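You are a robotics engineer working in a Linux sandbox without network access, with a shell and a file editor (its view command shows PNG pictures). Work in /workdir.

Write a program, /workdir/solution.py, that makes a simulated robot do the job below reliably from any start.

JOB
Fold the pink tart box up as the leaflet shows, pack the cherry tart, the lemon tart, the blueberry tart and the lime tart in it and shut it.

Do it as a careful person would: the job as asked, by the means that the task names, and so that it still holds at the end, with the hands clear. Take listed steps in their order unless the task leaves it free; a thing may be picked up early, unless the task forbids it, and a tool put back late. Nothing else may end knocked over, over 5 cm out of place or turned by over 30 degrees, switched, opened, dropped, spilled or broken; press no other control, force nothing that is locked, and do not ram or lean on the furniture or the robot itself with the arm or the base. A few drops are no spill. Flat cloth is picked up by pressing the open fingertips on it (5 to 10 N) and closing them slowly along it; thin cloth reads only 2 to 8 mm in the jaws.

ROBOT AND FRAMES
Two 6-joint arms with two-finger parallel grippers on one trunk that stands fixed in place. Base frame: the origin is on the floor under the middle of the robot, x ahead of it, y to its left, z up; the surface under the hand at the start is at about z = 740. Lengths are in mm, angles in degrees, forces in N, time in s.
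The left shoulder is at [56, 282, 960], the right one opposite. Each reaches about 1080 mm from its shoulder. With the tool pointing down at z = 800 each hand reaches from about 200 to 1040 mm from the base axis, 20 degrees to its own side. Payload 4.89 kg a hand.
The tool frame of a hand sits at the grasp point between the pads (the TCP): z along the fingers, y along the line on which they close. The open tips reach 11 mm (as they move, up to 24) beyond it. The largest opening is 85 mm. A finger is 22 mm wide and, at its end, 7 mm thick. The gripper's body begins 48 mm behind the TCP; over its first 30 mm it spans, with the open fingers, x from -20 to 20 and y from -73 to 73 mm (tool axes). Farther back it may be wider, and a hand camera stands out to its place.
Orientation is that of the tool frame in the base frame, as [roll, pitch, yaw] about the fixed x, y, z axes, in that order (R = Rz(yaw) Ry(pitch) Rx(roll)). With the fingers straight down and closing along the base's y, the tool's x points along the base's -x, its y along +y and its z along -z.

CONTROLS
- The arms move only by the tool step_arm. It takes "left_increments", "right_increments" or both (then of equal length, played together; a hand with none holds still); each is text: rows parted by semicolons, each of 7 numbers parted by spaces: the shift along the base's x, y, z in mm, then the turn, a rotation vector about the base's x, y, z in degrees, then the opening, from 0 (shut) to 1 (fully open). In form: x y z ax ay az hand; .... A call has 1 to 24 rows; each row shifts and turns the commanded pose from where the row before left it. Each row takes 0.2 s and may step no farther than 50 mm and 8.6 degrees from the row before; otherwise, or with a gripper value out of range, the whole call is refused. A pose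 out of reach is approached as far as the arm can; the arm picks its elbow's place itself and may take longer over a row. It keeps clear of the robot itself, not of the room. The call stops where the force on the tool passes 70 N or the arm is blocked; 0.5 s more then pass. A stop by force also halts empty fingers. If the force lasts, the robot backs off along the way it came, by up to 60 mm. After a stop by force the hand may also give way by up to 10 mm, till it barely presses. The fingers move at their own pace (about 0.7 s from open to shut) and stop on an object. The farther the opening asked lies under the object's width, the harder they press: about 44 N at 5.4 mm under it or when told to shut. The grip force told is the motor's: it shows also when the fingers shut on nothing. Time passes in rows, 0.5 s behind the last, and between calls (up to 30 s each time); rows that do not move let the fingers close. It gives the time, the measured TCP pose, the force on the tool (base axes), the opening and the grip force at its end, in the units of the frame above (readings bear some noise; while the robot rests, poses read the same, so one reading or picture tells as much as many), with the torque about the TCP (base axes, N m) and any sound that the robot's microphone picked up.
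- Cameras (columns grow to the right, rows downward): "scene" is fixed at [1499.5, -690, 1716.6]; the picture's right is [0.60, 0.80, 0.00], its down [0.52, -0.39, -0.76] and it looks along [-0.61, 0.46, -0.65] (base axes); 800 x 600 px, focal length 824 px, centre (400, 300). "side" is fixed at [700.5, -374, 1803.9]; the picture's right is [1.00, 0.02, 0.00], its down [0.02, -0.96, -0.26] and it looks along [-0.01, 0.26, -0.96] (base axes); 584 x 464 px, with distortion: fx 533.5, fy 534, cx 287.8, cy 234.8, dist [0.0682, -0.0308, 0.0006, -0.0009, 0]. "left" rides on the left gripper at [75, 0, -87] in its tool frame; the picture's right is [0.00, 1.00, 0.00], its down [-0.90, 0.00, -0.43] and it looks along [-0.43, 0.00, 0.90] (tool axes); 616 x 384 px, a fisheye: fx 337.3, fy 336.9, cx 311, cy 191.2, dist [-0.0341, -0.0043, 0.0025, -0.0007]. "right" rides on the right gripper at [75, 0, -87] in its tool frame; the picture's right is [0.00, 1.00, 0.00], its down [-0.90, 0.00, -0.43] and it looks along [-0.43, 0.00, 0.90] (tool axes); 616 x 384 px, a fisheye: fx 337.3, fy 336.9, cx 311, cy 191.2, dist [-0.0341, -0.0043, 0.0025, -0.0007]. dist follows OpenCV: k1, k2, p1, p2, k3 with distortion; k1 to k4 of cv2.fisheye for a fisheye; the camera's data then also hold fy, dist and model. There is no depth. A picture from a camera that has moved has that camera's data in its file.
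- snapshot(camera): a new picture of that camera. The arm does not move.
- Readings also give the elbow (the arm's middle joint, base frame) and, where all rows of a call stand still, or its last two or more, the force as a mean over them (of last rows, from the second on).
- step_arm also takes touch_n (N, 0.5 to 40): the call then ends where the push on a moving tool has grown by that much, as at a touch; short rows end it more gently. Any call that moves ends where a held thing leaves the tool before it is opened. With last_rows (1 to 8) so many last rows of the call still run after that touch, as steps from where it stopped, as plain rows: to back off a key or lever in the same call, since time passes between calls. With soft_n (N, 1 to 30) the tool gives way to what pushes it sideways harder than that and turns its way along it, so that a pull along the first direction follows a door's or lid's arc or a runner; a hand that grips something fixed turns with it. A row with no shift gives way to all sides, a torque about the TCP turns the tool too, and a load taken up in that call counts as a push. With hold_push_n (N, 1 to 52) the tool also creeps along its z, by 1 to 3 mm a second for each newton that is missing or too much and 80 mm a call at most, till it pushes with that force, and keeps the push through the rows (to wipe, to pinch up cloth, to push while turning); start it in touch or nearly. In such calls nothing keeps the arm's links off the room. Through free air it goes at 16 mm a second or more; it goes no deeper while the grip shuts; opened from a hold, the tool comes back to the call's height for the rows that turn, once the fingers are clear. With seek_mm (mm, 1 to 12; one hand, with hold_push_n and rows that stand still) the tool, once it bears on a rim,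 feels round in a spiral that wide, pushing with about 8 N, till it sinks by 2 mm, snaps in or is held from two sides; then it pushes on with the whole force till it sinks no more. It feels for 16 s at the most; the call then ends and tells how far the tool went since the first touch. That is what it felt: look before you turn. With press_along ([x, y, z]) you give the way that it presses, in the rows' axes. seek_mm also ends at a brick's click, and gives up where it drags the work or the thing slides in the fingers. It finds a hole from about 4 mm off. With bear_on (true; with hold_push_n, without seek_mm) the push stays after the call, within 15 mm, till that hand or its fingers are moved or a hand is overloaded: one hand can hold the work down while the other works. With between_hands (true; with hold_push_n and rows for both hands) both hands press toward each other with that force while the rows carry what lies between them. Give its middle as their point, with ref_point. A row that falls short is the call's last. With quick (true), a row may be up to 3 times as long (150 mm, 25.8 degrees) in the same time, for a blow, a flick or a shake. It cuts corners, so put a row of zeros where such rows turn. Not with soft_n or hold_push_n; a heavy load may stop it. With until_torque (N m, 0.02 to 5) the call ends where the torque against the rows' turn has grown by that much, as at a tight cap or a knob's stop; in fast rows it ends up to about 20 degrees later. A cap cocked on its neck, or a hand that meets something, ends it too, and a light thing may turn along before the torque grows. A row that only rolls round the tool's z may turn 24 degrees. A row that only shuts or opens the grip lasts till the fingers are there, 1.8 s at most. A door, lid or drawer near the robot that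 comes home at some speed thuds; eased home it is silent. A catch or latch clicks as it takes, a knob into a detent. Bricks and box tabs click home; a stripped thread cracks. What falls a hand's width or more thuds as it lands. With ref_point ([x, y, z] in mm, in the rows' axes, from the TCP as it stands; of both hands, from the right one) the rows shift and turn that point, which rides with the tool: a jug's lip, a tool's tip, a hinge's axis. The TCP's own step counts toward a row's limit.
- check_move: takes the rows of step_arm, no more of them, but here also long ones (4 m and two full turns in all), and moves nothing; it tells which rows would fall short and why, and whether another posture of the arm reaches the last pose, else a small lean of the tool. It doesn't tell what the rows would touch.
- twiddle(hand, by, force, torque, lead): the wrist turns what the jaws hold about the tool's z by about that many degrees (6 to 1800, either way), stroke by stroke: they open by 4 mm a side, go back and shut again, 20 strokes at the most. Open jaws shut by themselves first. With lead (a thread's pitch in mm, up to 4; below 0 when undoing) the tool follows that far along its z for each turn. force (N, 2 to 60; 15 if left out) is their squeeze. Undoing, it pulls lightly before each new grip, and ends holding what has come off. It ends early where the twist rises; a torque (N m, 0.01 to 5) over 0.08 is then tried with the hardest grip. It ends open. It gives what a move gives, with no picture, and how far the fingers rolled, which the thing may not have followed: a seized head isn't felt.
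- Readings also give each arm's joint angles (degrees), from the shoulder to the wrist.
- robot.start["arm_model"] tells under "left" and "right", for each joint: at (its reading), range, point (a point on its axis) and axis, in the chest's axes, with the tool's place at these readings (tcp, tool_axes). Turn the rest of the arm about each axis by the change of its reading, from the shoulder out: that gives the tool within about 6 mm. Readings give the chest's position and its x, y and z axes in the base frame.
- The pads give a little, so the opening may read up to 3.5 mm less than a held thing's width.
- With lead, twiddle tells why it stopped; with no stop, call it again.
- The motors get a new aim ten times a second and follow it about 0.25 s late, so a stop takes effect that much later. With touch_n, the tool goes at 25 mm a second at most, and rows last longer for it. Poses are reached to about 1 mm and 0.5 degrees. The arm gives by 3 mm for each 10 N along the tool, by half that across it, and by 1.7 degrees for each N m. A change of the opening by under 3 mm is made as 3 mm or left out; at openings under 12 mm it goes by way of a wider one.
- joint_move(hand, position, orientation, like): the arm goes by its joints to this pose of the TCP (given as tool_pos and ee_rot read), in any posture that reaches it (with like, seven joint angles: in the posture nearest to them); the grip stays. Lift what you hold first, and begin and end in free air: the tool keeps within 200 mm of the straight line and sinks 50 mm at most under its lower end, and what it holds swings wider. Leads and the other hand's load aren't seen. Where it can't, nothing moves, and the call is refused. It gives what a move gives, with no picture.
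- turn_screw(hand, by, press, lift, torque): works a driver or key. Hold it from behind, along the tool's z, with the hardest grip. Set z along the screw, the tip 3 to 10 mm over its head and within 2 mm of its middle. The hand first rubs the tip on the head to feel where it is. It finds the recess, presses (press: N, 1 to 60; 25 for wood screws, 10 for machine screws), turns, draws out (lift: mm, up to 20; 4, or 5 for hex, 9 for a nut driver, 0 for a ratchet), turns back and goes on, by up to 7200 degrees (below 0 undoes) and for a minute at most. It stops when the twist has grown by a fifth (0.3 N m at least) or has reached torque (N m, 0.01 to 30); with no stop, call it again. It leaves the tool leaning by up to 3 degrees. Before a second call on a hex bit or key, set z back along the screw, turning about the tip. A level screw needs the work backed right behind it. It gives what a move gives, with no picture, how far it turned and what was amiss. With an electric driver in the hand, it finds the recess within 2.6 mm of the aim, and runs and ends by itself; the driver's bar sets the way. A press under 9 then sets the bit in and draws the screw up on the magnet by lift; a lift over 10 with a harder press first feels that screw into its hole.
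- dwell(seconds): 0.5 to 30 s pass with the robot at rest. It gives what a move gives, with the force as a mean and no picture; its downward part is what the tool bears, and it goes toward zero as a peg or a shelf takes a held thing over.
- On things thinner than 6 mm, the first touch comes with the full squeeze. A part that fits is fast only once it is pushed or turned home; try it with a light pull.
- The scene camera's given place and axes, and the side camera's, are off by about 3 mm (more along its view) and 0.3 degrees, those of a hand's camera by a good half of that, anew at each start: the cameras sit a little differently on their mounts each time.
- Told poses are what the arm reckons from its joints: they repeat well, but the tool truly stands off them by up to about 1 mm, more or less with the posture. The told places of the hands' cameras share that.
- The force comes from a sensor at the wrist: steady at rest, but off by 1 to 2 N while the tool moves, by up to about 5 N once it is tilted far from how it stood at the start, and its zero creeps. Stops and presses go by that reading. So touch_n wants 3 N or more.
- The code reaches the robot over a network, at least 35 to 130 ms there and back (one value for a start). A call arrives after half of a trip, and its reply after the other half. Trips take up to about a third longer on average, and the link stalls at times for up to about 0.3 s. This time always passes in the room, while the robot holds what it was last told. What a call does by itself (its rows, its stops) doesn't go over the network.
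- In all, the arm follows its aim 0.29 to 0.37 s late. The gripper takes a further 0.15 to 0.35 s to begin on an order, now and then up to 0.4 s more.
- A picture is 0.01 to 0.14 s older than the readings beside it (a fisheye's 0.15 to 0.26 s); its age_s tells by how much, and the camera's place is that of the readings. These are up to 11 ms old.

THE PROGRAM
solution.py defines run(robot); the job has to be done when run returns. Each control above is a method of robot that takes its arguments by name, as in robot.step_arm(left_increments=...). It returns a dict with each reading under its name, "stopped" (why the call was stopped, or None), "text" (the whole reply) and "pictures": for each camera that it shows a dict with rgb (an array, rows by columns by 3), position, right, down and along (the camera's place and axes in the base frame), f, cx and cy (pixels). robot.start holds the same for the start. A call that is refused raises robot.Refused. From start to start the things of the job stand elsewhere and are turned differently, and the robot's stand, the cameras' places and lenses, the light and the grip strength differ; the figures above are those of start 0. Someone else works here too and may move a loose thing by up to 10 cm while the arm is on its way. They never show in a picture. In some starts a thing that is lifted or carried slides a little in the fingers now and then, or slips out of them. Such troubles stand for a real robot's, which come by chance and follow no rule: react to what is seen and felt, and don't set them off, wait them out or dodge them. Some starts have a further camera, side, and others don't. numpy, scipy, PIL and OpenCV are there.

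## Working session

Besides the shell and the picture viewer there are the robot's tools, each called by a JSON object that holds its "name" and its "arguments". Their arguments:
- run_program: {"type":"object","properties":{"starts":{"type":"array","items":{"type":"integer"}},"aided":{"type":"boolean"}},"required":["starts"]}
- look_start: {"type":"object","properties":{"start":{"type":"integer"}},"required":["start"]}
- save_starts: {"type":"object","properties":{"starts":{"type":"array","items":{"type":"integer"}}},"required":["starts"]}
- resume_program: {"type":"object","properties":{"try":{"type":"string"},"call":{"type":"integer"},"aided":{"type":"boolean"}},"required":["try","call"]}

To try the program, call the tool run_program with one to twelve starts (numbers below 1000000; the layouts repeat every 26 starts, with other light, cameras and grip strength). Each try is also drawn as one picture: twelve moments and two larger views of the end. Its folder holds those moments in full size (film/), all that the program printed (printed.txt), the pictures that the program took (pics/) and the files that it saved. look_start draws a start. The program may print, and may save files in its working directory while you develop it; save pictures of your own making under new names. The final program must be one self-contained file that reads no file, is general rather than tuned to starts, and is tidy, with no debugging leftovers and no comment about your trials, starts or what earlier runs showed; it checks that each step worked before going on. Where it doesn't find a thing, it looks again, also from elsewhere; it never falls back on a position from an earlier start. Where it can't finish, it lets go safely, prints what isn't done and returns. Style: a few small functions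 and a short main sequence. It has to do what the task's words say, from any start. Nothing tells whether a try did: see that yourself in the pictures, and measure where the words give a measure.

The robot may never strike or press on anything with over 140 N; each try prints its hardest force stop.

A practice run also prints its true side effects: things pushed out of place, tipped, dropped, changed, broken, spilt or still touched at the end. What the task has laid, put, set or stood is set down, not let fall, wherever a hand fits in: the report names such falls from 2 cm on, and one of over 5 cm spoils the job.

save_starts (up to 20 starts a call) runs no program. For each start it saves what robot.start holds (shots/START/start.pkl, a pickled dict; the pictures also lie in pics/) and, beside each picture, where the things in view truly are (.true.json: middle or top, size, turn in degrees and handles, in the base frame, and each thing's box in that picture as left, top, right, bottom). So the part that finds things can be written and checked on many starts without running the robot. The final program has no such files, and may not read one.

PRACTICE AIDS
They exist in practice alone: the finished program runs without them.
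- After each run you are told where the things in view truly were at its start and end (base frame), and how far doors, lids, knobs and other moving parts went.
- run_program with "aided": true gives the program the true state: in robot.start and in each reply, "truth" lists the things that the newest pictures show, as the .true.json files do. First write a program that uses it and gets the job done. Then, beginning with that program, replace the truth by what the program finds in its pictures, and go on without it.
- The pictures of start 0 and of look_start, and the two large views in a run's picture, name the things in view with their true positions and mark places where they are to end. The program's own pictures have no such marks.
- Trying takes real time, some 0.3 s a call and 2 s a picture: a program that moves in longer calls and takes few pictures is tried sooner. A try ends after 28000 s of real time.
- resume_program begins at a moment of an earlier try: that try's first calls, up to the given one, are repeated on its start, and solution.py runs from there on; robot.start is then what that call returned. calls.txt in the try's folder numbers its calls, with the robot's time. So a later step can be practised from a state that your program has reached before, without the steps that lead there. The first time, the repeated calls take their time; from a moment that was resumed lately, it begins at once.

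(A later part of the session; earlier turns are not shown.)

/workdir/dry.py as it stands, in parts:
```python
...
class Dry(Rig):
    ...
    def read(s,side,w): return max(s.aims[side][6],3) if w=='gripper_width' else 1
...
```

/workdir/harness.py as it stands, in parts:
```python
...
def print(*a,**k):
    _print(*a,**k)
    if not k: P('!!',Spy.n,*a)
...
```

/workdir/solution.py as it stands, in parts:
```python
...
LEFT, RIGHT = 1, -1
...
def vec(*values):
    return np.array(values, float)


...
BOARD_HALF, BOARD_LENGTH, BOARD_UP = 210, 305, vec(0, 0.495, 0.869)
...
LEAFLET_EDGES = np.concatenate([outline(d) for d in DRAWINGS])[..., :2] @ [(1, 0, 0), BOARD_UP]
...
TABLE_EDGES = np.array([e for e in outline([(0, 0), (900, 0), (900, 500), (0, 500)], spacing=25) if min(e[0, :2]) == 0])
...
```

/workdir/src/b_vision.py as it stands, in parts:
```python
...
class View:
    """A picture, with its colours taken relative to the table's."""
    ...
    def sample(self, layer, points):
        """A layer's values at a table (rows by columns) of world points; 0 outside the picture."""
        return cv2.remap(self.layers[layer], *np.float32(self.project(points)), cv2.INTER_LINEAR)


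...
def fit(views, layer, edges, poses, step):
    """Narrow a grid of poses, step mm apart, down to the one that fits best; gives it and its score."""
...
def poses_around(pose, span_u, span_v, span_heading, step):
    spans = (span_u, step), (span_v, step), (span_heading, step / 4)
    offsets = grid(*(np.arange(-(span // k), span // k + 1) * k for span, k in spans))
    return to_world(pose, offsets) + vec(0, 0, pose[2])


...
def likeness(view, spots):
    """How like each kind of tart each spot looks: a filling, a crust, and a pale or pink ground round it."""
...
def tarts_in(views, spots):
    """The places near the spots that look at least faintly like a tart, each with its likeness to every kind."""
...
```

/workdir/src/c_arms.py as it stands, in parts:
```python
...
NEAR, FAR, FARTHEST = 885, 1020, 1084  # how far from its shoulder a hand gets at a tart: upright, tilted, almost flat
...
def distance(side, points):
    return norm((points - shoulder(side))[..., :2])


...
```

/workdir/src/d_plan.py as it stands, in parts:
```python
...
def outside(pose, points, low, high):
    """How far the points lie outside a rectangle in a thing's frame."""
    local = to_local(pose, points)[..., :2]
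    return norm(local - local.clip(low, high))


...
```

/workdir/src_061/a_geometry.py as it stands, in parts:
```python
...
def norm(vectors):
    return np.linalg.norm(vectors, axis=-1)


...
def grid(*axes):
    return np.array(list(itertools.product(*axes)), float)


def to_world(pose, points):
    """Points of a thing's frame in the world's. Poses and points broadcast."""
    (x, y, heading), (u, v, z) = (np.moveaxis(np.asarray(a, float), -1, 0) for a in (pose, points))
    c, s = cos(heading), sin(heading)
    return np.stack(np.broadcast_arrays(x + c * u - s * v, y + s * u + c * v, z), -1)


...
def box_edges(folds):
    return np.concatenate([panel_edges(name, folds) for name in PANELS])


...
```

View /workdir/runs/092_start307/film.png

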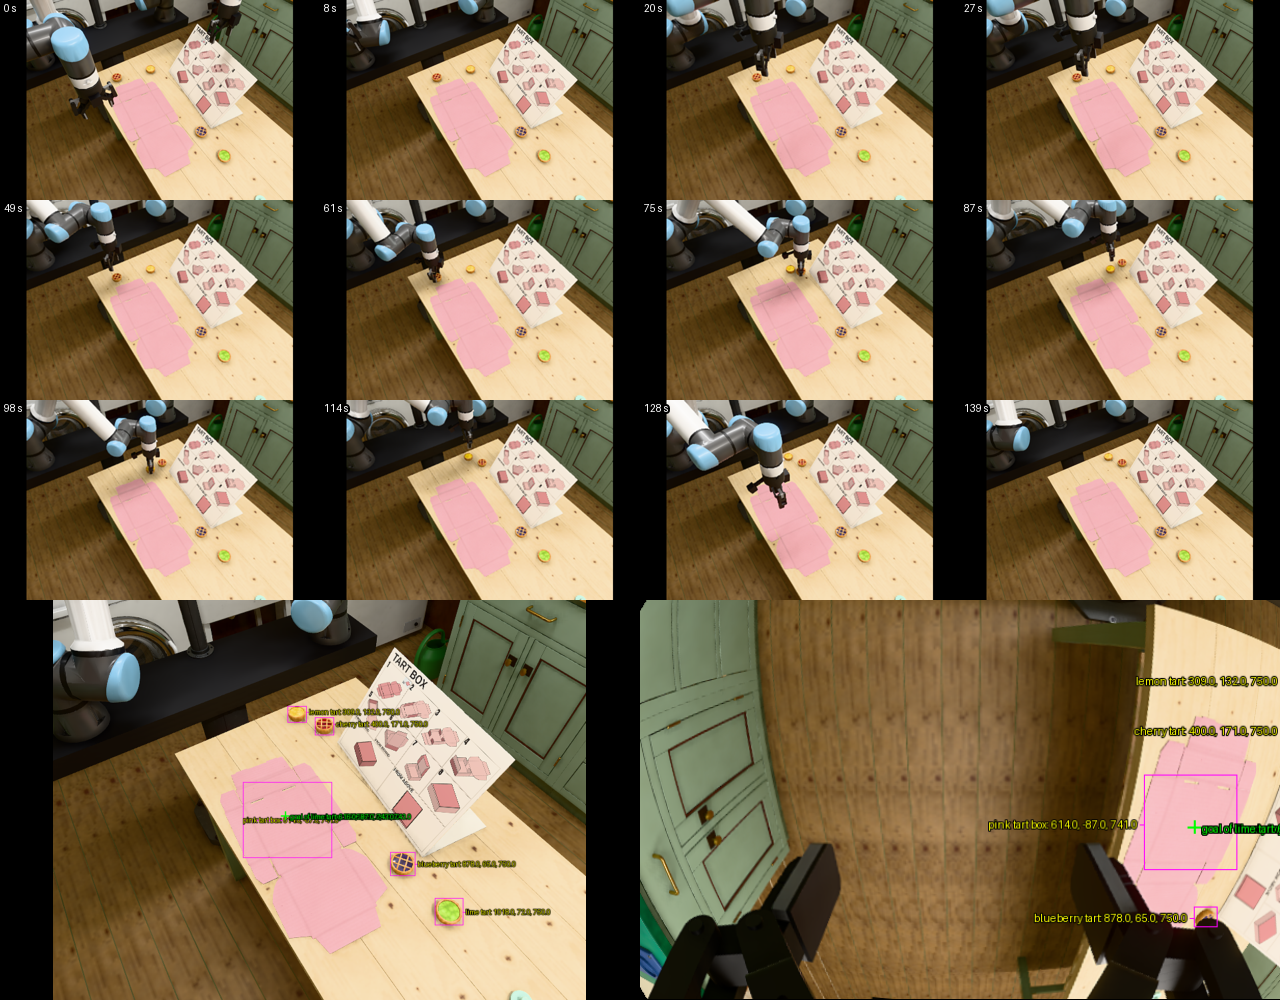

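```bash
cd /workdir && cat > lp.py <<'E'
import pickle,sys,glob,json,numpy as np,cv2
TR={}; P=lambda *a,**k:0
exec(''.join(open(f).read() for f in sorted(glob.glob('/workdir/src/*.py'))))
L=pickle.load(open('/workdir/layouts.pkl','rb'))
def load(f):
    p=json.load(open(f[:-4]+'.json')); p['rgb']=cv2.imread(f)[...,::-1].copy(); return p
def grey(a): return np.dstack([np.uint8(np.clip((a+1)*127,0,255))]*3)
def sheet(ims,cols,name='v.png',scale=1):
    ims=[cv2.resize(i,(int(616*scale),int(384*scale)),interpolation=cv2.INTER_AREA) for i in ims]
    while len(ims)%cols: ims.append(0*ims[0])
    cv2.imwrite(name,np.vstack([np.hstack(ims[i:i+cols]) for i in range(0,len(ims),cols)]))
E
cat > t21.py <<'E'
exec(open('lp.py').read())
out=[]
for f in ['runs/092_start307/pics/082_right.png','runs/092_start307/pics/016_right.png']:
    p=load(f); v=View(p); out+=[p['rgb'][...,::-1],grey(v.layers['pink'])]
    print(fit([v],'pink',box_edges({}),poses_around(L[21][1],120,120,24,12),12),L[21][1])
    rgb=cv2.GaussianBlur(p['rgb'].astype(np.float32),(0,0),.8); r,g,b=cv2.split(rgb); m=(r+b-2*g)/(r+g+b+30); lit=r>0.7*np.percentile(r,97)
    print(np.percentile(m[lit],range(0,101,10)).round(3)); print(rgb[150,310],rgb[20,310],rgb[100,100])
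sheet(out,2)
E
python3 t21.py
```

```text
(array([665.36090252,  28.43446609,  19.125     ]), np.float32(0.0157075)) [615.2049788  -90.40787837  -5.625     ]
[-0.194 -0.029 -0.014 -0.003 -0.001 -0.    -0.     0.     0.     0.001
  0.228]
[254.67091 254.91954 254.92517] [254.89381 254.59152 254.67952] [254.88469 254.82814 254.8116 ]
(array([566.07974636,  21.45310053,  19.875     ]), np.float32(0.01291769)) [615.2049788  -90.40787837  -5.625     ]
[-0.223 -0.036 -0.028 -0.021 -0.015 -0.006 -0.001 -0.     0.     0.001
  0.321]
[254.47888 254.29204 254.52989] [254.8117  254.97778 254.9258 ] [194.0639  143.51189  82.66225]
```

View /workdir/v.png

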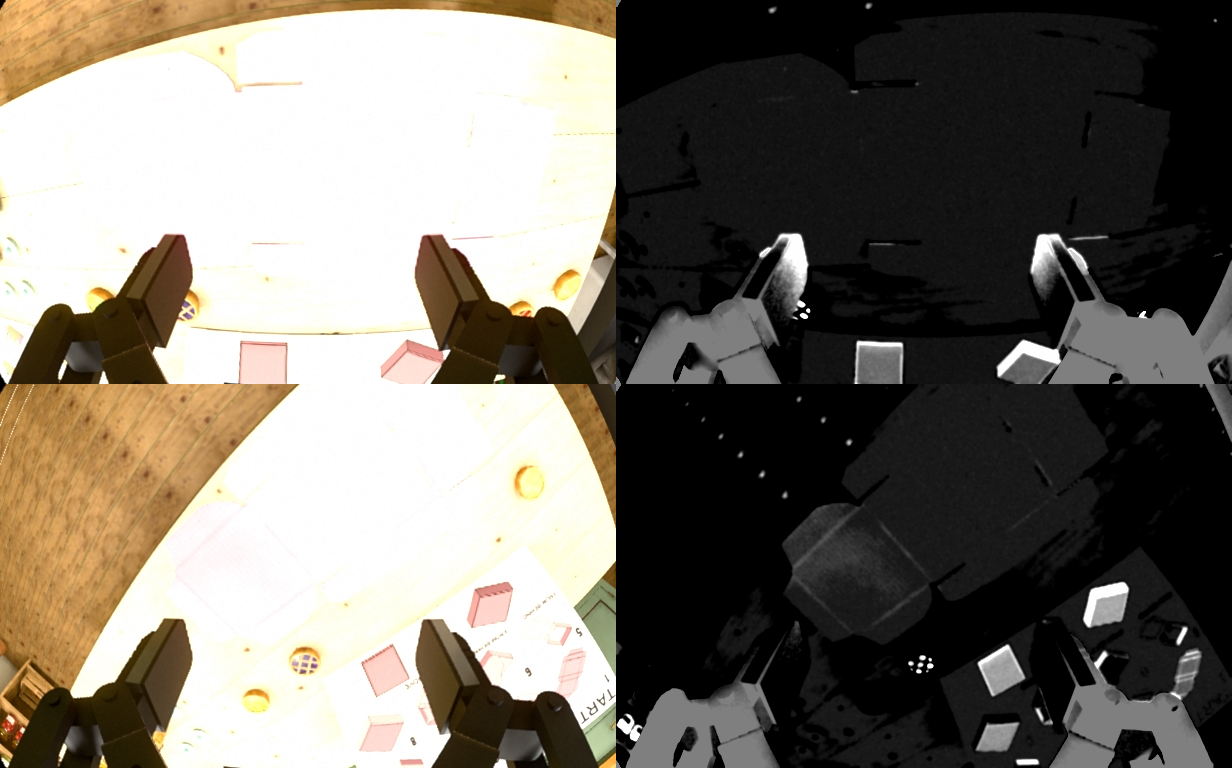

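```bash
cd /workdir && cat > t22.py <<'E'
exec(open('lp.py').read())
rows=[]; seen=set()
for d in sorted(glob.glob('runs/*'))[::-1]:
    s=int(d.split('start')[1]); fs=sorted(glob.glob(d+'/pics/*_right.png'))
    if s in seen or len(fs)<4 or not fs[1].endswith('007_right.png'): continue
    seen.add(s); a=[cv2.imread(f) for f in (fs[0],fs[2],fs[3],fs[-1])]
    l=sorted(glob.glob(d+'/pics/*_left.png')); b=[cv2.imread(f) for f in (l[0],l[-1])]; sc=cv2.imread(d+'/pics/000_scene.png')
    rows.append((s%26,s,*[int(i.mean()) for i in a],[int(100*(a[2][...,c]>250).mean()) for c in (2,1,0)],'L',*[int(i.mean()) for i in b],[int(100*(b[1][...,c]>250).mean()) for c in (2,1,0)],'S',int(sc.mean()),int(100*(sc[...,2]>250).mean())))
for r in sorted(rows): print(*r)
sheet([cv2.imread(f) for f in ['runs/092_start307/pics/000_right.png','runs/092_start307/pics/000_left.png','runs/092_start307/pics/000_scene.png','runs/092_start298/pics/000_right.png','runs/092_start298/pics/012_right.png','runs/092_start298/pics/016_right.png','runs/092_start298/pics/022_right.png','runs/092_start298/pics/026_right.png','runs/092_start298/pics/005_scene.png']],3,scale=.7)
E
python3 t22.py
```

```text
0 104 127 152 165 182 [55, 1, 0] L 161 144 [0, 0, 0] S 129 0
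0 260 121 142 158 140 [22, 1, 0] L 162 149 [9, 0, 0] S 148 27
0 286 97 147 142 149 [0, 0, 0] L 159 152 [26, 1, 0] S 118 13
1 131 111 136 133 154 [10, 0, 0] L 122 137 [0, 0, 0] S 116 1
2 28 121 139 139 164 [0, 0, 0] L 149 143 [38, 8, 3] S 125 0
2 106 118 135 141 172 [13, 0, 0] L 135 122 [22, 0, 0] S 137 25
2 262 139 149 162 136 [50, 5, 0] L 156 143 [0, 0, 0] S 131 0
2 288 135 169 177 157 [56, 28, 2] L 135 148 [0, 0, 0] S 144 36
3 263 122 145 142 156 [3, 0, 0] L 145 142 [0, 0, 0] S 117 1
3 289 117 134 144 132 [44, 0, 0] L 162 154 [33, 0, 0] S 120 0
4 134 125 136 151 148 [21, 0, 0] L 141 129 [21, 0, 0] S 118 0
5 109 124 141 141 135 [0, 0, 0] L 151 161 [0, 0, 0] S 118 0
5 135 131 144 159 145 [51, 1, 0] L 134 137 [0, 0, 0] S 132 21
5 291 122 150 155 133 [14, 0, 0] L 160 146 [10, 1, 0] S 115 0
6 266 112 126 125 130 [0, 0, 0] L 150 169 [56, 1, 0] S 153 37
7 267 134 144 159 182 [0, 1, 0] L 113 130 [0, 0, 0] S 132 13
8 112 96 124 134 127 [0, 0, 0] L 141 122 [0, 0, 0] S 110 0
9 113 123 142 131 146 [0, 0, 0] L 161 141 [3, 0, 0] S 117 2
9 295 103 114 127 124 [0, 0, 0] L 119 102 [0, 0, 0] S 94 0
10 270 104 126 142 130 [0, 0, 0] L 140 152 [16, 0, 0] S 130 22
11 271 121 156 156 157 [46, 0, 0] L 171 174 [50, 2, 0] S 149 35
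12 272 122 141 154 146 [23, 0, 0] L 160 153 [5, 0, 0] S 144 37
12 298 92 118 128 117 [6, 0, 0] L 124 101 [20, 0, 0] S 107 0
13 117 95 140 130 145 [0, 0, 0] L 128 145 [0, 0, 0] S 122 1
14 222 126 145 141 161 [1, 0, 0] L 147 121 [4, 0, 0] S 101 0
15 145 102 132 137 144 [0, 0, 0] L 138 109 [0, 0, 0] S 115 0
16 276 106 125 126 133 [0, 0, 0] L 153 134 [31, 18, 1] S 108 1
16 302 107 152 140 146 [12, 0, 0] L 127 142 [0, 0, 0] S 114 0
17 277 168 174 187 179 [57, 37, 13] L 145 151 [16, 0, 0] S 134 28
18 200 127 141 154 169 [53, 2, 0] L 162 142 [3, 0, 0] S 128 3
19 279 110 116 139 127 [11, 0, 0] L 133 134 [0, 0, 0] S 112 17
20 124 103 118 124 133 [0, 0, 0] L 125 104 [0, 0, 0] S 106 0
20 306 121 129 152 131 [21, 0, 0] L 145 132 [4, 0, 0] S 124 22
21 307 154 189 193 210 [59, 55, 34] L 155 150 [33, 25, 2] S 129 17
22 126 135 149 165 177 [55, 16, 0] L 154 137 [5, 0, 0] S 107 0
23 127 131 164 178 161 [58, 24, 0] L 170 149 [0, 0, 0] S 116 0
23 309 108 155 155 155 [0, 0, 0] L 172 163 [39, 3, 0] S 133 13
24 310 89 118 124 130 [2, 0, 0] L 113 134 [0, 0, 0] S 116 18
25 51 83 129 116 127 [0, 0, 0] L 125 153 [0, 0, 0] S 103 0
25 129 114 132 142 130 [35, 0, 0] L 137 114 [0, 0, 3] S 105 0
25 285 105 134 135 136 [12, 0, 0] L 131 147 [0, 0, 0] S 108 2
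25 311 118 141 144 152 [21, 0, 0] L 133 160 [42, 0, 0] S 115 0
```

View /workdir/v.png

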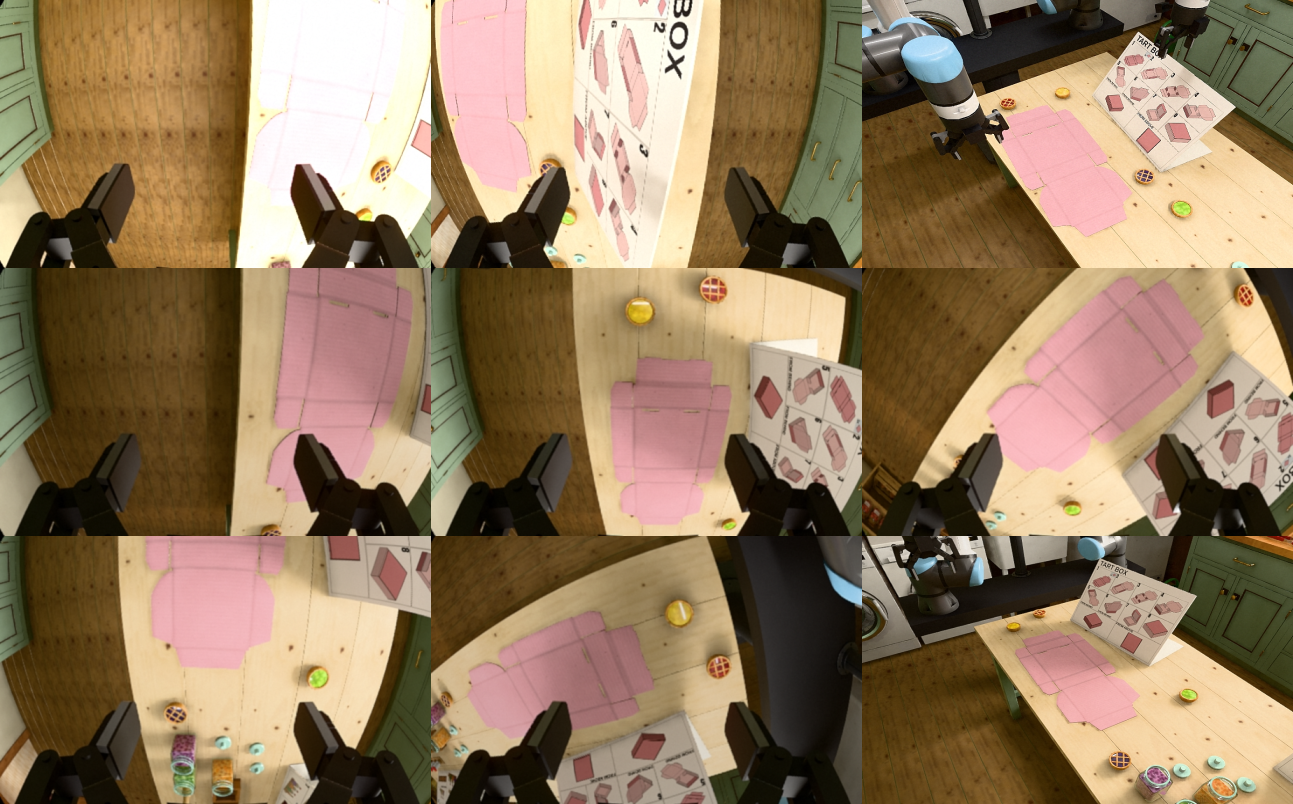

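```bash
cd /workdir && cat > t23.py <<'E'
exec(open('lp.py').read())
import types
d='runs/092_start298/pics/'; fs=sorted(glob.glob(d+'*.png'))[4:15]; print([f[-13:] for f in fs])
V=[View(load(f)) for f in fs]; first=V[:3]; views=V[3:5]
tb,b,l,T=L[12]
t,_=fit(first, "bright", TABLE_EDGES, poses_around(vec(300, -200, 0), 260, 400, 64, 24), 24)
t,sc=fit(first + views, "bright", TABLE_EDGES, poses_around(t, 200, 200, 24, 24), 24); print('table',t,sc,tb)
lf=fit(first[1:] + views, "pink", LEAFLET_EDGES, poses_around(to_world(t,[440,400,t[2]]), 320, 130, 24, 16), 16); print('leaf',lf,l)
G=grid(range(-10,11),range(-10,11),[0])
for n,p in T.items(): print(n,distance(RIGHT,p).round(),[float(likeness(v,p+G).max().round(2)) for v in V])
spots = to_world(t, grid(range(20, 1000, 6), range(20, 620, 6), [0]))
spots = spots[(np.minimum(distance(LEFT, spots), distance(RIGHT, spots)) < FARTHEST + 45) & (outside(lf[0], spots, (-BOARD_HALF, 0), (BOARD_HALF, 500)) > 10)]
print(len(spots),{n:norm(spots-p).min().round() for n,p in T.items()})
for k in (5,8,11): print(k,[(a[:2].round(),float(round(max(k.values()),2))) for a,k in tarts_in(V[3:k],spots)][:7])
E
python3 t23.py
```

```text
['005_scene.png', '/006_left.png', '007_right.png', '012_right.png', '016_right.png', '019_scene.png', '022_right.png', '026_right.png', '029_scene.png', '033_right.png', '037_right.png']
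table [ 1.99875e+02 -3.42875e+02  9.37500e-02] 0.66041577 [ 2.09250e+02 -3.45125e+02  1.87500e-01]
leaf (array([567.99619984,  49.96353432,  11.84375   ]), np.float32(0.082093336)) [565.18910987  46.28131838   9.        ]
cherry 398.0 [-0.36, -0.22, -0.61, 0.04, -0.14, -0.35, -1.79, -0.05, -0.36, -1.71, -1.79]
lemon 321.0 [-0.26, -1.3, -0.44, -0.28, -1.56, -0.32, -1.79, -0.34, -0.32, -0.41, -0.38]
blueberry 1004.0 [0.08, -1.63, -0.24, -1.67, -0.87, 0.08, -0.02, -0.26, 0.07, -0.02, -0.21]
lime 1025.0 [-0.14, -0.9, -1.31, -0.24, -0.08, -0.14, -0.02, -1.45, -0.14, -0.47, -0.22]
12678 {'cherry': np.float64(3.0), 'lemon': np.float64(3.0), 'blueberry': np.float64(2.0), 'lime': np.float64(2.0)}
5 [(array([255., -75.]), 0.02), (array([954.,  86.]), -0.08), (array([ 303., -208.]), -0.28), (array([ 368., -113.]), -0.34), (array([ 416., -245.]), -0.4), (array([689.,  33.]), -0.45), (array([387., -13.]), -0.46)]
8 [(array([1049., -238.]), 0.07), (array([255., -75.]), 0.02), (array([954.,  84.]), -0.02), (array([ 303., -208.]), -0.28), (array([ 368., -113.]), -0.34), (array([ 389., -159.]), -0.38), (array([ 415., -246.]), -0.39)]
11 [(array([1049., -238.]), 0.07), (array([255., -75.]), 0.02), (array([954.,  84.]), -0.02), (array([ 303., -208.]), -0.28), (array([ 368., -113.]), -0.34), (array([ 390., -159.]), -0.36), (array([705.,  33.]), -0.37)]
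```

{"name": "save_starts", "arguments": {"starts": [1000,1001,1002,1003,1004,1005,1006,1007,1008,1009,1010,1011,1012,1013,1014,1015,1016,1017,1018,1019]}}

```text
shots/1000: start.pkl, pics/000_scene.true.json, pics/000_right.true.json, pics/000_left.true.json, pics/000_side.true.json
shots/1001: start.pkl, pics/000_scene.true.json, pics/000_right.true.json, pics/000_left.true.json, pics/000_side.true.json
shots/1002: start.pkl, pics/000_scene.true.json, pics/000_right.true.json, pics/000_left.true.json, pics/000_side.true.json
shots/1003: start.pkl, pics/000_scene.true.json, pics/000_right.true.json, pics/000_left.true.json, pics/000_side.true.json
shots/1004: start.pkl, pics/000_scene.true.json, pics/000_right.true.json, pics/000_left.true.json, pics/000_side.true.json
shots/1005: start.pkl, pics/000_scene.true.json, pics/000_right.true.json, pics/000_left.true.json, pics/000_side.true.json
shots/1006: start.pkl, pics/000_scene.true.json, pics/000_right.true.json, pics/000_left.true.json, pics/000_side.true.json
shots/1007: start.pkl, pics/000_scene.true.json, pics/000_right.true.json, pics/000_left.true.json, pics/000_side.true.json
shots/1008: start.pkl, pics/000_scene.true.json, pics/000_right.true.json, pics/000_left.true.json, pics/000_side.true.json
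shots/1009: start.pkl, pics/000_scene.true.json, pics/000_right.true.json, pics/000_left.true.json, pics/000_side.true.json
shots/1010: start.pkl, pics/000_scene.true.json, pics/000_right.true.json, pics/000_left.true.json, pics/000_side.true.json
shots/1011: start.pkl, pics/000_scene.true.json, pics/000_right.true.json, pics/000_left.true.json, pics/000_side.true.json
shots/1012: start.pkl, pics/000_scene.true.json, pics/000_right.true.json, pics/000_left.true.json, pics/000_side.true.json
shots/1013: start.pkl, pics/000_scene.true.json, pics/000_right.true.json, pics/000_left.true.json, pics/000_side.true.json
shots/1014: start.pkl, pics/000_scene.true.json, pics/000_right.true.json, pics/000_left.true.json, pics/000_side.true.json
shots/1015: start.pkl, pics/000_scene.true.json, pics/000_right.true.json, pics/000_left.true.json, pics/000_side.true.json
shots/1016: start.pkl, pics/000_scene.true.json, pics/000_right.true.json, pics/000_left.true.json, pics/000_side.true.json
shots/1017: start.pkl, pics/000_scene.true.json, pics/000_right.true.json, pics/000_left.true.json, pics/000_side.true.json
shots/1018: start.pkl, pics/000_scene.true.json, pics/000_right.true.json, pics/000_left.true.json, pics/000_side.true.json
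shots/1019: start.pkl, pics/000_scene.true.json, pics/000_right.true.json, pics/000_left.true.json, pics/000_side.true.json
```

```bash
cd /workdir; ls shots | wc -l; ls shots/1000 shots/1000/pics; df -h . | tail -1; du -sh runs shots
```

```text
46
shots/1000:
pics
start.pkl

shots/1000/pics:
000_left.json
000_left.png
000_left.true.json
000_right.json
000_right.png
000_right.true.json
000_scene.json
000_scene.png
000_scene.true.json
000_side.json
000_side.png
000_side.true.json
/dev/vda        252G  4.2G   77G   6% /
2.6G	runs
244M	shots
```

{"name": "save_starts", "arguments": {"starts": [1020,1021,1022,1023,1024,1025,1026,1027,1028,1029,1030,1031,1032,1033,1034,1035,1036,1037,1038,1039]}}

```text
shots/1020: start.pkl, pics/000_scene.true.json, pics/000_right.true.json, pics/000_left.true.json, pics/000_side.true.json
shots/1021: start.pkl, pics/000_scene.true.json, pics/000_right.true.json, pics/000_left.true.json, pics/000_side.true.json
shots/1022: start.pkl, pics/000_scene.true.json, pics/000_right.true.json, pics/000_left.true.json, pics/000_side.true.json
shots/1023: start.pkl, pics/000_scene.true.json, pics/000_right.true.json, pics/000_left.true.json, pics/000_side.true.json
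shots/1024: start.pkl, pics/000_scene.true.json, pics/000_right.true.json, pics/000_left.true.json, pics/000_side.true.json
shots/1025: start.pkl, pics/000_scene.true.json, pics/000_right.true.json, pics/000_left.true.json, pics/000_side.true.json
shots/1026: start.pkl, pics/000_scene.true.json, pics/000_right.true.json, pics/000_left.true.json, pics/000_side.true.json
shots/1027: start.pkl, pics/000_scene.true.json, pics/000_right.true.json, pics/000_left.true.json, pics/000_side.true.json
shots/1028: start.pkl, pics/000_scene.true.json, pics/000_right.true.json, pics/000_left.true.json, pics/000_side.true.json
shots/1029: start.pkl, pics/000_scene.true.json, pics/000_right.true.json, pics/000_left.true.json, pics/000_side.true.json
shots/1030: start.pkl, pics/000_scene.true.json, pics/000_right.true.json, pics/000_left.true.json, pics/000_side.true.json
shots/1031: start.pkl, pics/000_scene.true.json, pics/000_right.true.json, pics/000_left.true.json, pics/000_side.true.json
shots/1032: start.pkl, pics/000_scene.true.json, pics/000_right.true.json, pics/000_left.true.json, pics/000_side.true.json
shots/1033: start.pkl, pics/000_scene.true.json, pics/000_right.true.json, pics/000_left.true.json, pics/000_side.true.json
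shots/1034: start.pkl, pics/000_scene.true.json, pics/000_right.true.json, pics/000_left.true.json, pics/000_side.true.json
shots/1035: start.pkl, pics/000_scene.true.json, pics/000_right.true.json, pics/000_left.true.json, pics/000_side.true.json
shots/1036: start.pkl, pics/000_scene.true.json, pics/000_right.true.json, pics/000_left.true.json, pics/000_side.true.json
shots/1037: start.pkl, pics/000_scene.true.json, pics/000_right.true.json, pics/000_left.true.json, pics/000_side.true.json
shots/1038: start.pkl, pics/000_scene.true.json, pics/000_right.true.json, pics/000_left.true.json, pics/000_side.true.json
shots/1039: start.pkl, pics/000_scene.true.json, pics/000_right.true.json, pics/000_left.true.json, pics/000_side.true.json
```

{"name": "save_starts", "arguments": {"starts": [1040,1041,1042,1043,1044,1045,1046,1047,1048,1049,1050,1051,1052,1053,1054,1055,1056,1057,1058,1059]}}

```text
shots/1040: start.pkl, pics/000_scene.true.json, pics/000_right.true.json, pics/000_left.true.json, pics/000_side.true.json
shots/1041: start.pkl, pics/000_scene.true.json, pics/000_right.true.json, pics/000_left.true.json, pics/000_side.true.json
shots/1042: start.pkl, pics/000_scene.true.json, pics/000_right.true.json, pics/000_left.true.json, pics/000_side.true.json
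shots/1043: start.pkl, pics/000_scene.true.json, pics/000_right.true.json, pics/000_left.true.json, pics/000_side.true.json
shots/1044: start.pkl, pics/000_scene.true.json, pics/000_right.true.json, pics/000_left.true.json, pics/000_side.true.json
shots/1045: start.pkl, pics/000_scene.true.json, pics/000_right.true.json, pics/000_left.true.json, pics/000_side.true.json
shots/1046: start.pkl, pics/000_scene.true.json, pics/000_right.true.json, pics/000_left.true.json, pics/000_side.true.json
shots/1047: start.pkl, pics/000_scene.true.json, pics/000_right.true.json, pics/000_left.true.json, pics/000_side.true.json
shots/1048: start.pkl, pics/000_scene.true.json, pics/000_right.true.json, pics/000_left.true.json, pics/000_side.true.json
shots/1049: start.pkl, pics/000_scene.true.json, pics/000_right.true.json, pics/000_left.true.json, pics/000_side.true.json
shots/1050: start.pkl, pics/000_scene.true.json, pics/000_right.true.json, pics/000_left.true.json, pics/000_side.true.json
shots/1051: start.pkl, pics/000_scene.true.json, pics/000_right.true.json, pics/000_left.true.json, pics/000_side.true.json
shots/1052: start.pkl, pics/000_scene.true.json, pics/000_right.true.json, pics/000_left.true.json, pics/000_side.true.json
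shots/1053: start.pkl, pics/000_scene.true.json, pics/000_right.true.json, pics/000_left.true.json, pics/000_side.true.json
shots/1054: start.pkl, pics/000_scene.true.json, pics/000_right.true.json, pics/000_left.true.json, pics/000_side.true.json
shots/1055: start.pkl, pics/000_scene.true.json, pics/000_right.true.json, pics/000_left.true.json, pics/000_side.true.json
shots/1056: start.pkl, pics/000_scene.true.json, pics/000_right.true.json, pics/000_left.true.json, pics/000_side.true.json
shots/1057: start.pkl, pics/000_scene.true.json, pics/000_right.true.json, pics/000_left.true.json, pics/000_side.true.json
shots/1058: start.pkl, pics/000_scene.true.json, pics/000_right.true.json, pics/000_left.true.json, pics/000_side.true.json
shots/1059: start.pkl, pics/000_scene.true.json, pics/000_right.true.json, pics/000_left.true.json, pics/000_side.true.json
```

{"name": "save_starts", "arguments": {"starts": [1060,1061,1062,1063,1064,1065,1066,1067,1068,1069,1070,1071,1072,1073,1074,1075,1076,1077,1078,1079]}}

```text
shots/1060: start.pkl, pics/000_scene.true.json, pics/000_right.true.json, pics/000_left.true.json, pics/000_side.true.json
shots/1061: start.pkl, pics/000_scene.true.json, pics/000_right.true.json, pics/000_left.true.json, pics/000_side.true.json
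shots/1062: start.pkl, pics/000_scene.true.json, pics/000_right.true.json, pics/000_left.true.json, pics/000_side.true.json
shots/1063: start.pkl, pics/000_scene.true.json, pics/000_right.true.json, pics/000_left.true.json, pics/000_side.true.json
shots/1064: start.pkl, pics/000_scene.true.json, pics/000_right.true.json, pics/000_left.true.json, pics/000_side.true.json
shots/1065: start.pkl, pics/000_scene.true.json, pics/000_right.true.json, pics/000_left.true.json, pics/000_side.true.json
shots/1066: start.pkl, pics/000_scene.true.json, pics/000_right.true.json, pics/000_left.true.json, pics/000_side.true.json
shots/1067: start.pkl, pics/000_scene.true.json, pics/000_right.true.json, pics/000_left.true.json, pics/000_side.true.json
shots/1068: start.pkl, pics/000_scene.true.json, pics/000_right.true.json, pics/000_left.true.json, pics/000_side.true.json
shots/1069: start.pkl, pics/000_scene.true.json, pics/000_right.true.json, pics/000_left.true.json, pics/000_side.true.json
shots/1070: start.pkl, pics/000_scene.true.json, pics/000_right.true.json, pics/000_left.true.json, pics/000_side.true.json
shots/1071: start.pkl, pics/000_scene.true.json, pics/000_right.true.json, pics/000_left.true.json, pics/000_side.true.json
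shots/1072: start.pkl, pics/000_scene.true.json, pics/000_right.true.json, pics/000_left.true.json, pics/000_side.true.json
shots/1073: start.pkl, pics/000_scene.true.json, pics/000_right.true.json, pics/000_left.true.json, pics/000_side.true.json
shots/1074: start.pkl, pics/000_scene.true.json, pics/000_right.true.json, pics/000_left.true.json, pics/000_side.true.json
shots/1075: start.pkl, pics/000_scene.true.json, pics/000_right.true.json, pics/000_left.true.json, pics/000_side.true.json
shots/1076: start.pkl, pics/000_scene.true.json, pics/000_right.true.json, pics/000_left.true.json, pics/000_side.true.json
shots/1077: start.pkl, pics/000_scene.true.json, pics/000_right.true.json, pics/000_left.true.json, pics/000_side.true.json
shots/1078: start.pkl, pics/000_scene.true.json, pics/000_right.true.json, pics/000_left.true.json, pics/000_side.true.json
shots/1079: start.pkl, pics/000_scene.true.json, pics/000_right.true.json, pics/000_left.true.json, pics/000_side.true.json
```

{"name": "save_starts", "arguments": {"starts": [1080,1081,1082,1083,1084,1085,1086,1087,1088,1089,1090,1091,1092,1093,1094,1095,1096,1097,1098,1099]}}

```text
shots/1080: start.pkl, pics/000_scene.true.json, pics/000_right.true.json, pics/000_left.true.json, pics/000_side.true.json
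shots/1081: start.pkl, pics/000_scene.true.json, pics/000_right.true.json, pics/000_left.true.json, pics/000_side.true.json
shots/1082: start.pkl, pics/000_scene.true.json, pics/000_right.true.json, pics/000_left.true.json, pics/000_side.true.json
shots/1083: start.pkl, pics/000_scene.true.json, pics/000_right.true.json, pics/000_left.true.json, pics/000_side.true.json
shots/1084: start.pkl, pics/000_scene.true.json, pics/000_right.true.json, pics/000_left.true.json, pics/000_side.true.json
shots/1085: start.pkl, pics/000_scene.true.json, pics/000_right.true.json, pics/000_left.true.json, pics/000_side.true.json
shots/1086: start.pkl, pics/000_scene.true.json, pics/000_right.true.json, pics/000_left.true.json, pics/000_side.true.json
shots/1087: start.pkl, pics/000_scene.true.json, pics/000_right.true.json, pics/000_left.true.json, pics/000_side.true.json
shots/1088: start.pkl, pics/000_scene.true.json, pics/000_right.true.json, pics/000_left.true.json, pics/000_side.true.json
shots/1089: start.pkl, pics/000_scene.true.json, pics/000_right.true.json, pics/000_left.true.json, pics/000_side.true.json
shots/1090: start.pkl, pics/000_scene.true.json, pics/000_right.true.json, pics/000_left.true.json, pics/000_side.true.json
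shots/1091: start.pkl, pics/000_scene.true.json, pics/000_right.true.json, pics/000_left.true.json, pics/000_side.true.json
shots/1092: start.pkl, pics/000_scene.true.json, pics/000_right.true.json, pics/000_left.true.json, pics/000_side.true.json
shots/1093: start.pkl, pics/000_scene.true.json, pics/000_right.true.json, pics/000_left.true.json, pics/000_side.true.json
shots/1094: start.pkl, pics/000_scene.true.json, pics/000_right.true.json, pics/000_left.true.json, pics/000_side.true.json
shots/1095: start.pkl, pics/000_scene.true.json, pics/000_right.true.json, pics/000_left.true.json, pics/000_side.true.json
shots/1096: start.pkl, pics/000_scene.true.json, pics/000_right.true.json, pics/000_left.true.json, pics/000_side.true.json
shots/1097: start.pkl, pics/000_scene.true.json, pics/000_right.true.json, pics/000_left.true.json, pics/000_side.true.json
shots/1098: start.pkl, pics/000_scene.true.json, pics/000_right.true.json, pics/000_left.true.json, pics/000_side.true.json
shots/1099: start.pkl, pics/000_scene.true.json, pics/000_right.true.json, pics/000_left.true.json, pics/000_side.true.json
```

{"name": "save_starts", "arguments": {"starts": [1100,1101,1102,1103,1104,1105,1106,1107,1108,1109,1110,1111,1112,1113,1114,1115,1116,1117,1118,1119]}}

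```text
shots/1100: start.pkl, pics/000_scene.true.json, pics/000_right.true.json, pics/000_left.true.json, pics/000_side.true.json
shots/1101: start.pkl, pics/000_scene.true.json, pics/000_right.true.json, pics/000_left.true.json, pics/000_side.true.json
shots/1102: start.pkl, pics/000_scene.true.json, pics/000_right.true.json, pics/000_left.true.json, pics/000_side.true.json
shots/1103: start.pkl, pics/000_scene.true.json, pics/000_right.true.json, pics/000_left.true.json, pics/000_side.true.json
shots/1104: start.pkl, pics/000_scene.true.json, pics/000_right.true.json, pics/000_left.true.json, pics/000_side.true.json
shots/1105: start.pkl, pics/000_scene.true.json, pics/000_right.true.json, pics/000_left.true.json, pics/000_side.true.json
shots/1106: start.pkl, pics/000_scene.true.json, pics/000_right.true.json, pics/000_left.true.json, pics/000_side.true.json
shots/1107: start.pkl, pics/000_scene.true.json, pics/000_right.true.json, pics/000_left.true.json, pics/000_side.true.json
shots/1108: start.pkl, pics/000_scene.true.json, pics/000_right.true.json, pics/000_left.true.json, pics/000_side.true.json
shots/1109: start.pkl, pics/000_scene.true.json, pics/000_right.true.json, pics/000_left.true.json, pics/000_side.true.json
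shots/1110: start.pkl, pics/000_scene.true.json, pics/000_right.true.json, pics/000_left.true.json, pics/000_side.true.json
shots/1111: start.pkl, pics/000_scene.true.json, pics/000_right.true.json, pics/000_left.true.json, pics/000_side.true.json
shots/1112: start.pkl, pics/000_scene.true.json, pics/000_right.true.json, pics/000_left.true.json, pics/000_side.true.json
shots/1113: start.pkl, pics/000_scene.true.json, pics/000_right.true.json, pics/000_left.true.json, pics/000_side.true.json
shots/1114: start.pkl, pics/000_scene.true.json, pics/000_right.true.json, pics/000_left.true.json, pics/000_side.true.json
shots/1115: start.pkl, pics/000_scene.true.json, pics/000_right.true.json, pics/000_left.true.json, pics/000_side.true.json
shots/1116: start.pkl, pics/000_scene.true.json, pics/000_right.true.json, pics/000_left.true.json, pics/000_side.true.json
shots/1117: start.pkl, pics/000_scene.true.json, pics/000_right.true.json, pics/000_left.true.json, pics/000_side.true.json
shots/1118: start.pkl, pics/000_scene.true.json, pics/000_right.true.json, pics/000_left.true.json, pics/000_side.true.json
shots/1119: start.pkl, pics/000_scene.true.json, pics/000_right.true.json, pics/000_left.true.json, pics/000_side.true.json
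```

{"name": "save_starts", "arguments": {"starts": [1120,1121,1122,1123,1124,1125,1126,1127,1128,1129,1130,1131,1132,1133,1134,1135,1136,1137,1138,1139]}}

```text
shots/1120: start.pkl, pics/000_scene.true.json, pics/000_right.true.json, pics/000_left.true.json, pics/000_side.true.json
shots/1121: start.pkl, pics/000_scene.true.json, pics/000_right.true.json, pics/000_left.true.json, pics/000_side.true.json
shots/1122: start.pkl, pics/000_scene.true.json, pics/000_right.true.json, pics/000_left.true.json, pics/000_side.true.json
shots/1123: start.pkl, pics/000_scene.true.json, pics/000_right.true.json, pics/000_left.true.json, pics/000_side.true.json
shots/1124: start.pkl, pics/000_scene.true.json, pics/000_right.true.json, pics/000_left.true.json, pics/000_side.true.json
shots/1125: start.pkl, pics/000_scene.true.json, pics/000_right.true.json, pics/000_left.true.json, pics/000_side.true.json
shots/1126: start.pkl, pics/000_scene.true.json, pics/000_right.true.json, pics/000_left.true.json, pics/000_side.true.json
shots/1127: start.pkl, pics/000_scene.true.json, pics/000_right.true.json, pics/000_left.true.json, pics/000_side.true.json
shots/1128: start.pkl, pics/000_scene.true.json, pics/000_right.true.json, pics/000_left.true.json, pics/000_side.true.json
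shots/1129: start.pkl, pics/000_scene.true.json, pics/000_right.true.json, pics/000_left.true.json, pics/000_side.true.json
shots/1130: start.pkl, pics/000_scene.true.json, pics/000_right.true.json, pics/000_left.true.json, pics/000_side.true.json
shots/1131: start.pkl, pics/000_scene.true.json, pics/000_right.true.json, pics/000_left.true.json, pics/000_side.true.json
shots/1132: start.pkl, pics/000_scene.true.json, pics/000_right.true.json, pics/000_left.true.json, pics/000_side.true.json
shots/1133: start.pkl, pics/000_scene.true.json, pics/000_right.true.json, pics/000_left.true.json, pics/000_side.true.json
shots/1134: start.pkl, pics/000_scene.true.json, pics/000_right.true.json, pics/000_left.true.json, pics/000_side.true.json
shots/1135: start.pkl, pics/000_scene.true.json, pics/000_right.true.json, pics/000_left.true.json, pics/000_side.true.json
shots/1136: start.pkl, pics/000_scene.true.json, pics/000_right.true.json, pics/000_left.true.json, pics/000_side.true.json
shots/1137: start.pkl, pics/000_scene.true.json, pics/000_right.true.json, pics/000_left.true.json, pics/000_side.true.json
shots/1138: start.pkl, pics/000_scene.true.json, pics/000_right.true.json, pics/000_left.true.json, pics/000_side.true.json
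shots/1139: start.pkl, pics/000_scene.true.json, pics/000_right.true.json, pics/000_left.true.json, pics/000_side.true.json
```

{"name": "save_starts", "arguments": {"starts": [1140,1141,1142,1143,1144,1145,1146,1147,1148,1149,1150,1151,1152,1153,1154,1155,1156,307,298,277]}}

```text
shots/1140: start.pkl, pics/000_scene.true.json, pics/000_right.true.json, pics/000_left.true.json, pics/000_side.true.json
shots/1141: start.pkl, pics/000_scene.true.json, pics/000_right.true.json, pics/000_left.true.json, pics/000_side.true.json
shots/1142: start.pkl, pics/000_scene.true.json, pics/000_right.true.json, pics/000_left.true.json, pics/000_side.true.json
shots/1143: start.pkl, pics/000_scene.true.json, pics/000_right.true.json, pics/000_left.true.json, pics/000_side.true.json
shots/1144: start.pkl, pics/000_scene.true.json, pics/000_right.true.json, pics/000_left.true.json, pics/000_side.true.json
shots/1145: start.pkl, pics/000_scene.true.json, pics/000_right.true.json, pics/000_left.true.json, pics/000_side.true.json
shots/1146: start.pkl, pics/000_scene.true.json, pics/000_right.true.json, pics/000_left.true.json, pics/000_side.true.json
shots/1147: start.pkl, pics/000_scene.true.json, pics/000_right.true.json, pics/000_left.true.json, pics/000_side.true.json
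shots/1148: start.pkl, pics/000_scene.true.json, pics/000_right.true.json, pics/000_left.true.json, pics/000_side.true.json
shots/1149: start.pkl, pics/000_scene.true.json, pics/000_right.true.json, pics/000_left.true.json, pics/000_side.true.json
shots/1150: start.pkl, pics/000_scene.true.json, pics/000_right.true.json, pics/000_left.true.json, pics/000_side.true.json
shots/1151: start.pkl, pics/000_scene.true.json, pics/000_right.true.json, pics/000_left.true.json, pics/000_side.true.json
shots/1152: start.pkl, pics/000_scene.true.json, pics/000_right.true.json, pics/000_left.true.json, pics/000_side.true.json
shots/1153: start.pkl, pics/000_scene.true.json, pics/000_right.true.json, pics/000_left.true.json, pics/000_side.true.json
shots/1154: start.pkl, pics/000_scene.true.json, pics/000_right.true.json, pics/000_left.true.json, pics/000_side.true.json
shots/1155: start.pkl, pics/000_scene.true.json, pics/000_right.true.json, pics/000_left.true.json, pics/000_side.true.json
shots/1156: start.pkl, pics/000_scene.true.json, pics/000_right.true.json, pics/000_left.true.json, pics/000_side.true.json
shots/307: start.pkl, pics/000_scene.true.json, pics/000_right.true.json, pics/000_left.true.json, pics/000_side.true.json
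shots/298: start.pkl, pics/000_scene.true.json, pics/000_right.true.json, pics/000_left.true.json, pics/000_side.true.json
shots/277: start.pkl, pics/000_scene.true.json, pics/000_right.true.json, pics/000_left.true.json, pics/000_side.true.json
```

```bash
cd /workdir; cat > t24.py <<'E'
exec(open('lp.py').read())
rows={c:[] for c in('right','left','scene')}
for d in sorted(glob.glob('shots/*')):
    s=int(d[6:]); tb,b,l,T=L[s%26]
    for c in rows:
        p=load(d+'/pics/000_%s.png'%c); v=View(p); v.layers['raw']=p['rgb'].astype(np.float32)
        a=v.sample('raw',to_world(b,grid(range(-120,280,10),range(-60,61,10),[3]))[None])[0]; a=a[a[:,0]>90]
        e=box_edges({}); w=v.sample('raw',to_world(b,e[:,0]+25*(e[:,1]-e[:,0]))[None])[0]; w=w[(w[:,0]>90)&(w[:,1]>=w[:,2])]
        if len(a)>60: rows[c].append((*np.median(a,0)[[1,0,2]].astype(int).tolist(),s,s%26,round(float(fit([v],'pink',box_edges({}),poses_around(b,12,12,3,6),6)[1]),2)))
for c,r in rows.items():
    print(c,len(r),'G pct',np.percentile([x[0] for x in r],(0,5,50,90,95,98)),'\n high(G,R,B,start,layout,score)',*sorted(r)[::-1][:9],'\n low',*sorted(r)[:3],'\n worst',*sorted(r,key=lambda x:x[-1])[:8])
E
python3 t24.py
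```

```text
right 186 G pct [ 89.   142.25 176.   196.   203.   208.  ] 
 high(G,R,B,start,layout,score) (253, 254, 254, 307, 21, 0.01) (229, 254, 231, 277, 17, 0.08) (209, 254, 204, 1144, 0, 0.12) (208, 254, 217, 1083, 17, 0.17) (208, 254, 215, 1005, 17, 0.17) (208, 254, 212, 1098, 6, 0.2) (207, 254, 205, 1152, 8, 0.14) (203, 254, 213, 1008, 20, 0.16) (203, 254, 212, 1132, 14, 0.19) 
 low (89, 136, 87, 1064, 24, 0.13) (128, 177, 132, 1081, 15, 0.19) (128, 186, 119, 1004, 16, 0.12) 
 worst (147, 210, 148, 1019, 5, 0.0) (253, 254, 254, 307, 21, 0.01) (160, 241, 155, 1009, 21, 0.04) (199, 254, 196, 1151, 7, 0.07) (186, 254, 188, 1085, 19, 0.08) (188, 251, 193, 1146, 2, 0.08) (229, 254, 231, 277, 17, 0.08) (176, 254, 171, 1021, 7, 0.09)
left 186 G pct [ 96.   141.25 172.5  197.5  203.5  213.3 ] 
 high(G,R,B,start,layout,score) (235, 254, 241, 1092, 0, 0.08) (229, 254, 240, 1059, 19, 0.08) (215, 254, 223, 1000, 12, 0.14) (214, 254, 219, 1026, 12, 0.11) (213, 254, 226, 1076, 10, 0.13) (210, 254, 214, 1018, 4, 0.13) (210, 254, 206, 1074, 8, 0.16) (209, 254, 214, 1006, 18, 0.08) (207, 254, 205, 1010, 22, 0.1) 
 low (96, 144, 92, 1064, 24, 0.14) (118, 209, 100, 1004, 16, 0.16) (129, 193, 127, 1136, 18, 0.14) 
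 worst (200, 254, 212, 1002, 14, 0.08) (209, 254, 214, 1006, 18, 0.08) (191, 254, 194, 1050, 10, 0.08) (229, 254, 240, 1059, 19, 0.08) (235, 254, 241, 1092, 0, 0.08) (180, 236, 175, 1003, 15, 0.09) (190, 254, 192, 1049, 9, 0.09) (171, 246, 169, 1060, 20, 0.09)
scene 186 G pct [ 95.   143.5  172.   189.   194.75 198.3 ] 
 high(G,R,B,start,layout,score) (226, 254, 228, 1056, 16, 0.11) (211, 254, 204, 1128, 10, 0.16) (204, 254, 213, 1059, 19, 0.14) (199, 254, 198, 1048, 8, 0.25) (198, 254, 197, 1040, 0, 0.16) (198, 254, 193, 1022, 8, 0.23) (196, 254, 203, 2, 2, 0.27) (195, 254, 201, 1074, 8, 0.22) (195, 254, 194, 1125, 7, 0.15) 
 low (95, 143, 94, 1064, 24, 0.25) (122, 183, 114, 1004, 16, 0.2) (126, 186, 121, 1067, 1, 0.18) 
 worst (167, 234, 171, 1011, 23, 0.08) (226, 254, 228, 1056, 16, 0.11) (182, 239, 183, 1153, 9, 0.11) (178, 240, 180, 1055, 15, 0.12) (161, 225, 164, 1068, 2, 0.12) (157, 223, 159, 1014, 0, 0.13) (166, 224, 176, 1082, 16, 0.13) (172, 243, 178, 1090, 24, 0.13)
```

```bash
cd /workdir; cat > t25.py <<'E'
exec(open('lp.py').read())
out=[]
for s,c in [(1019,'right'),(1009,'right'),(1064,'right'),(1004,'left'),(1092,'left'),(1011,'scene')]:
    p=load('shots/%d/pics/000_%s.png'%(s,c)); out+=[p['rgb'][...,::-1],grey(View(p).layers['pink'])]
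sheet(out,4,scale=.55)
E
python3 t25.py
```

```text
(no output)
```

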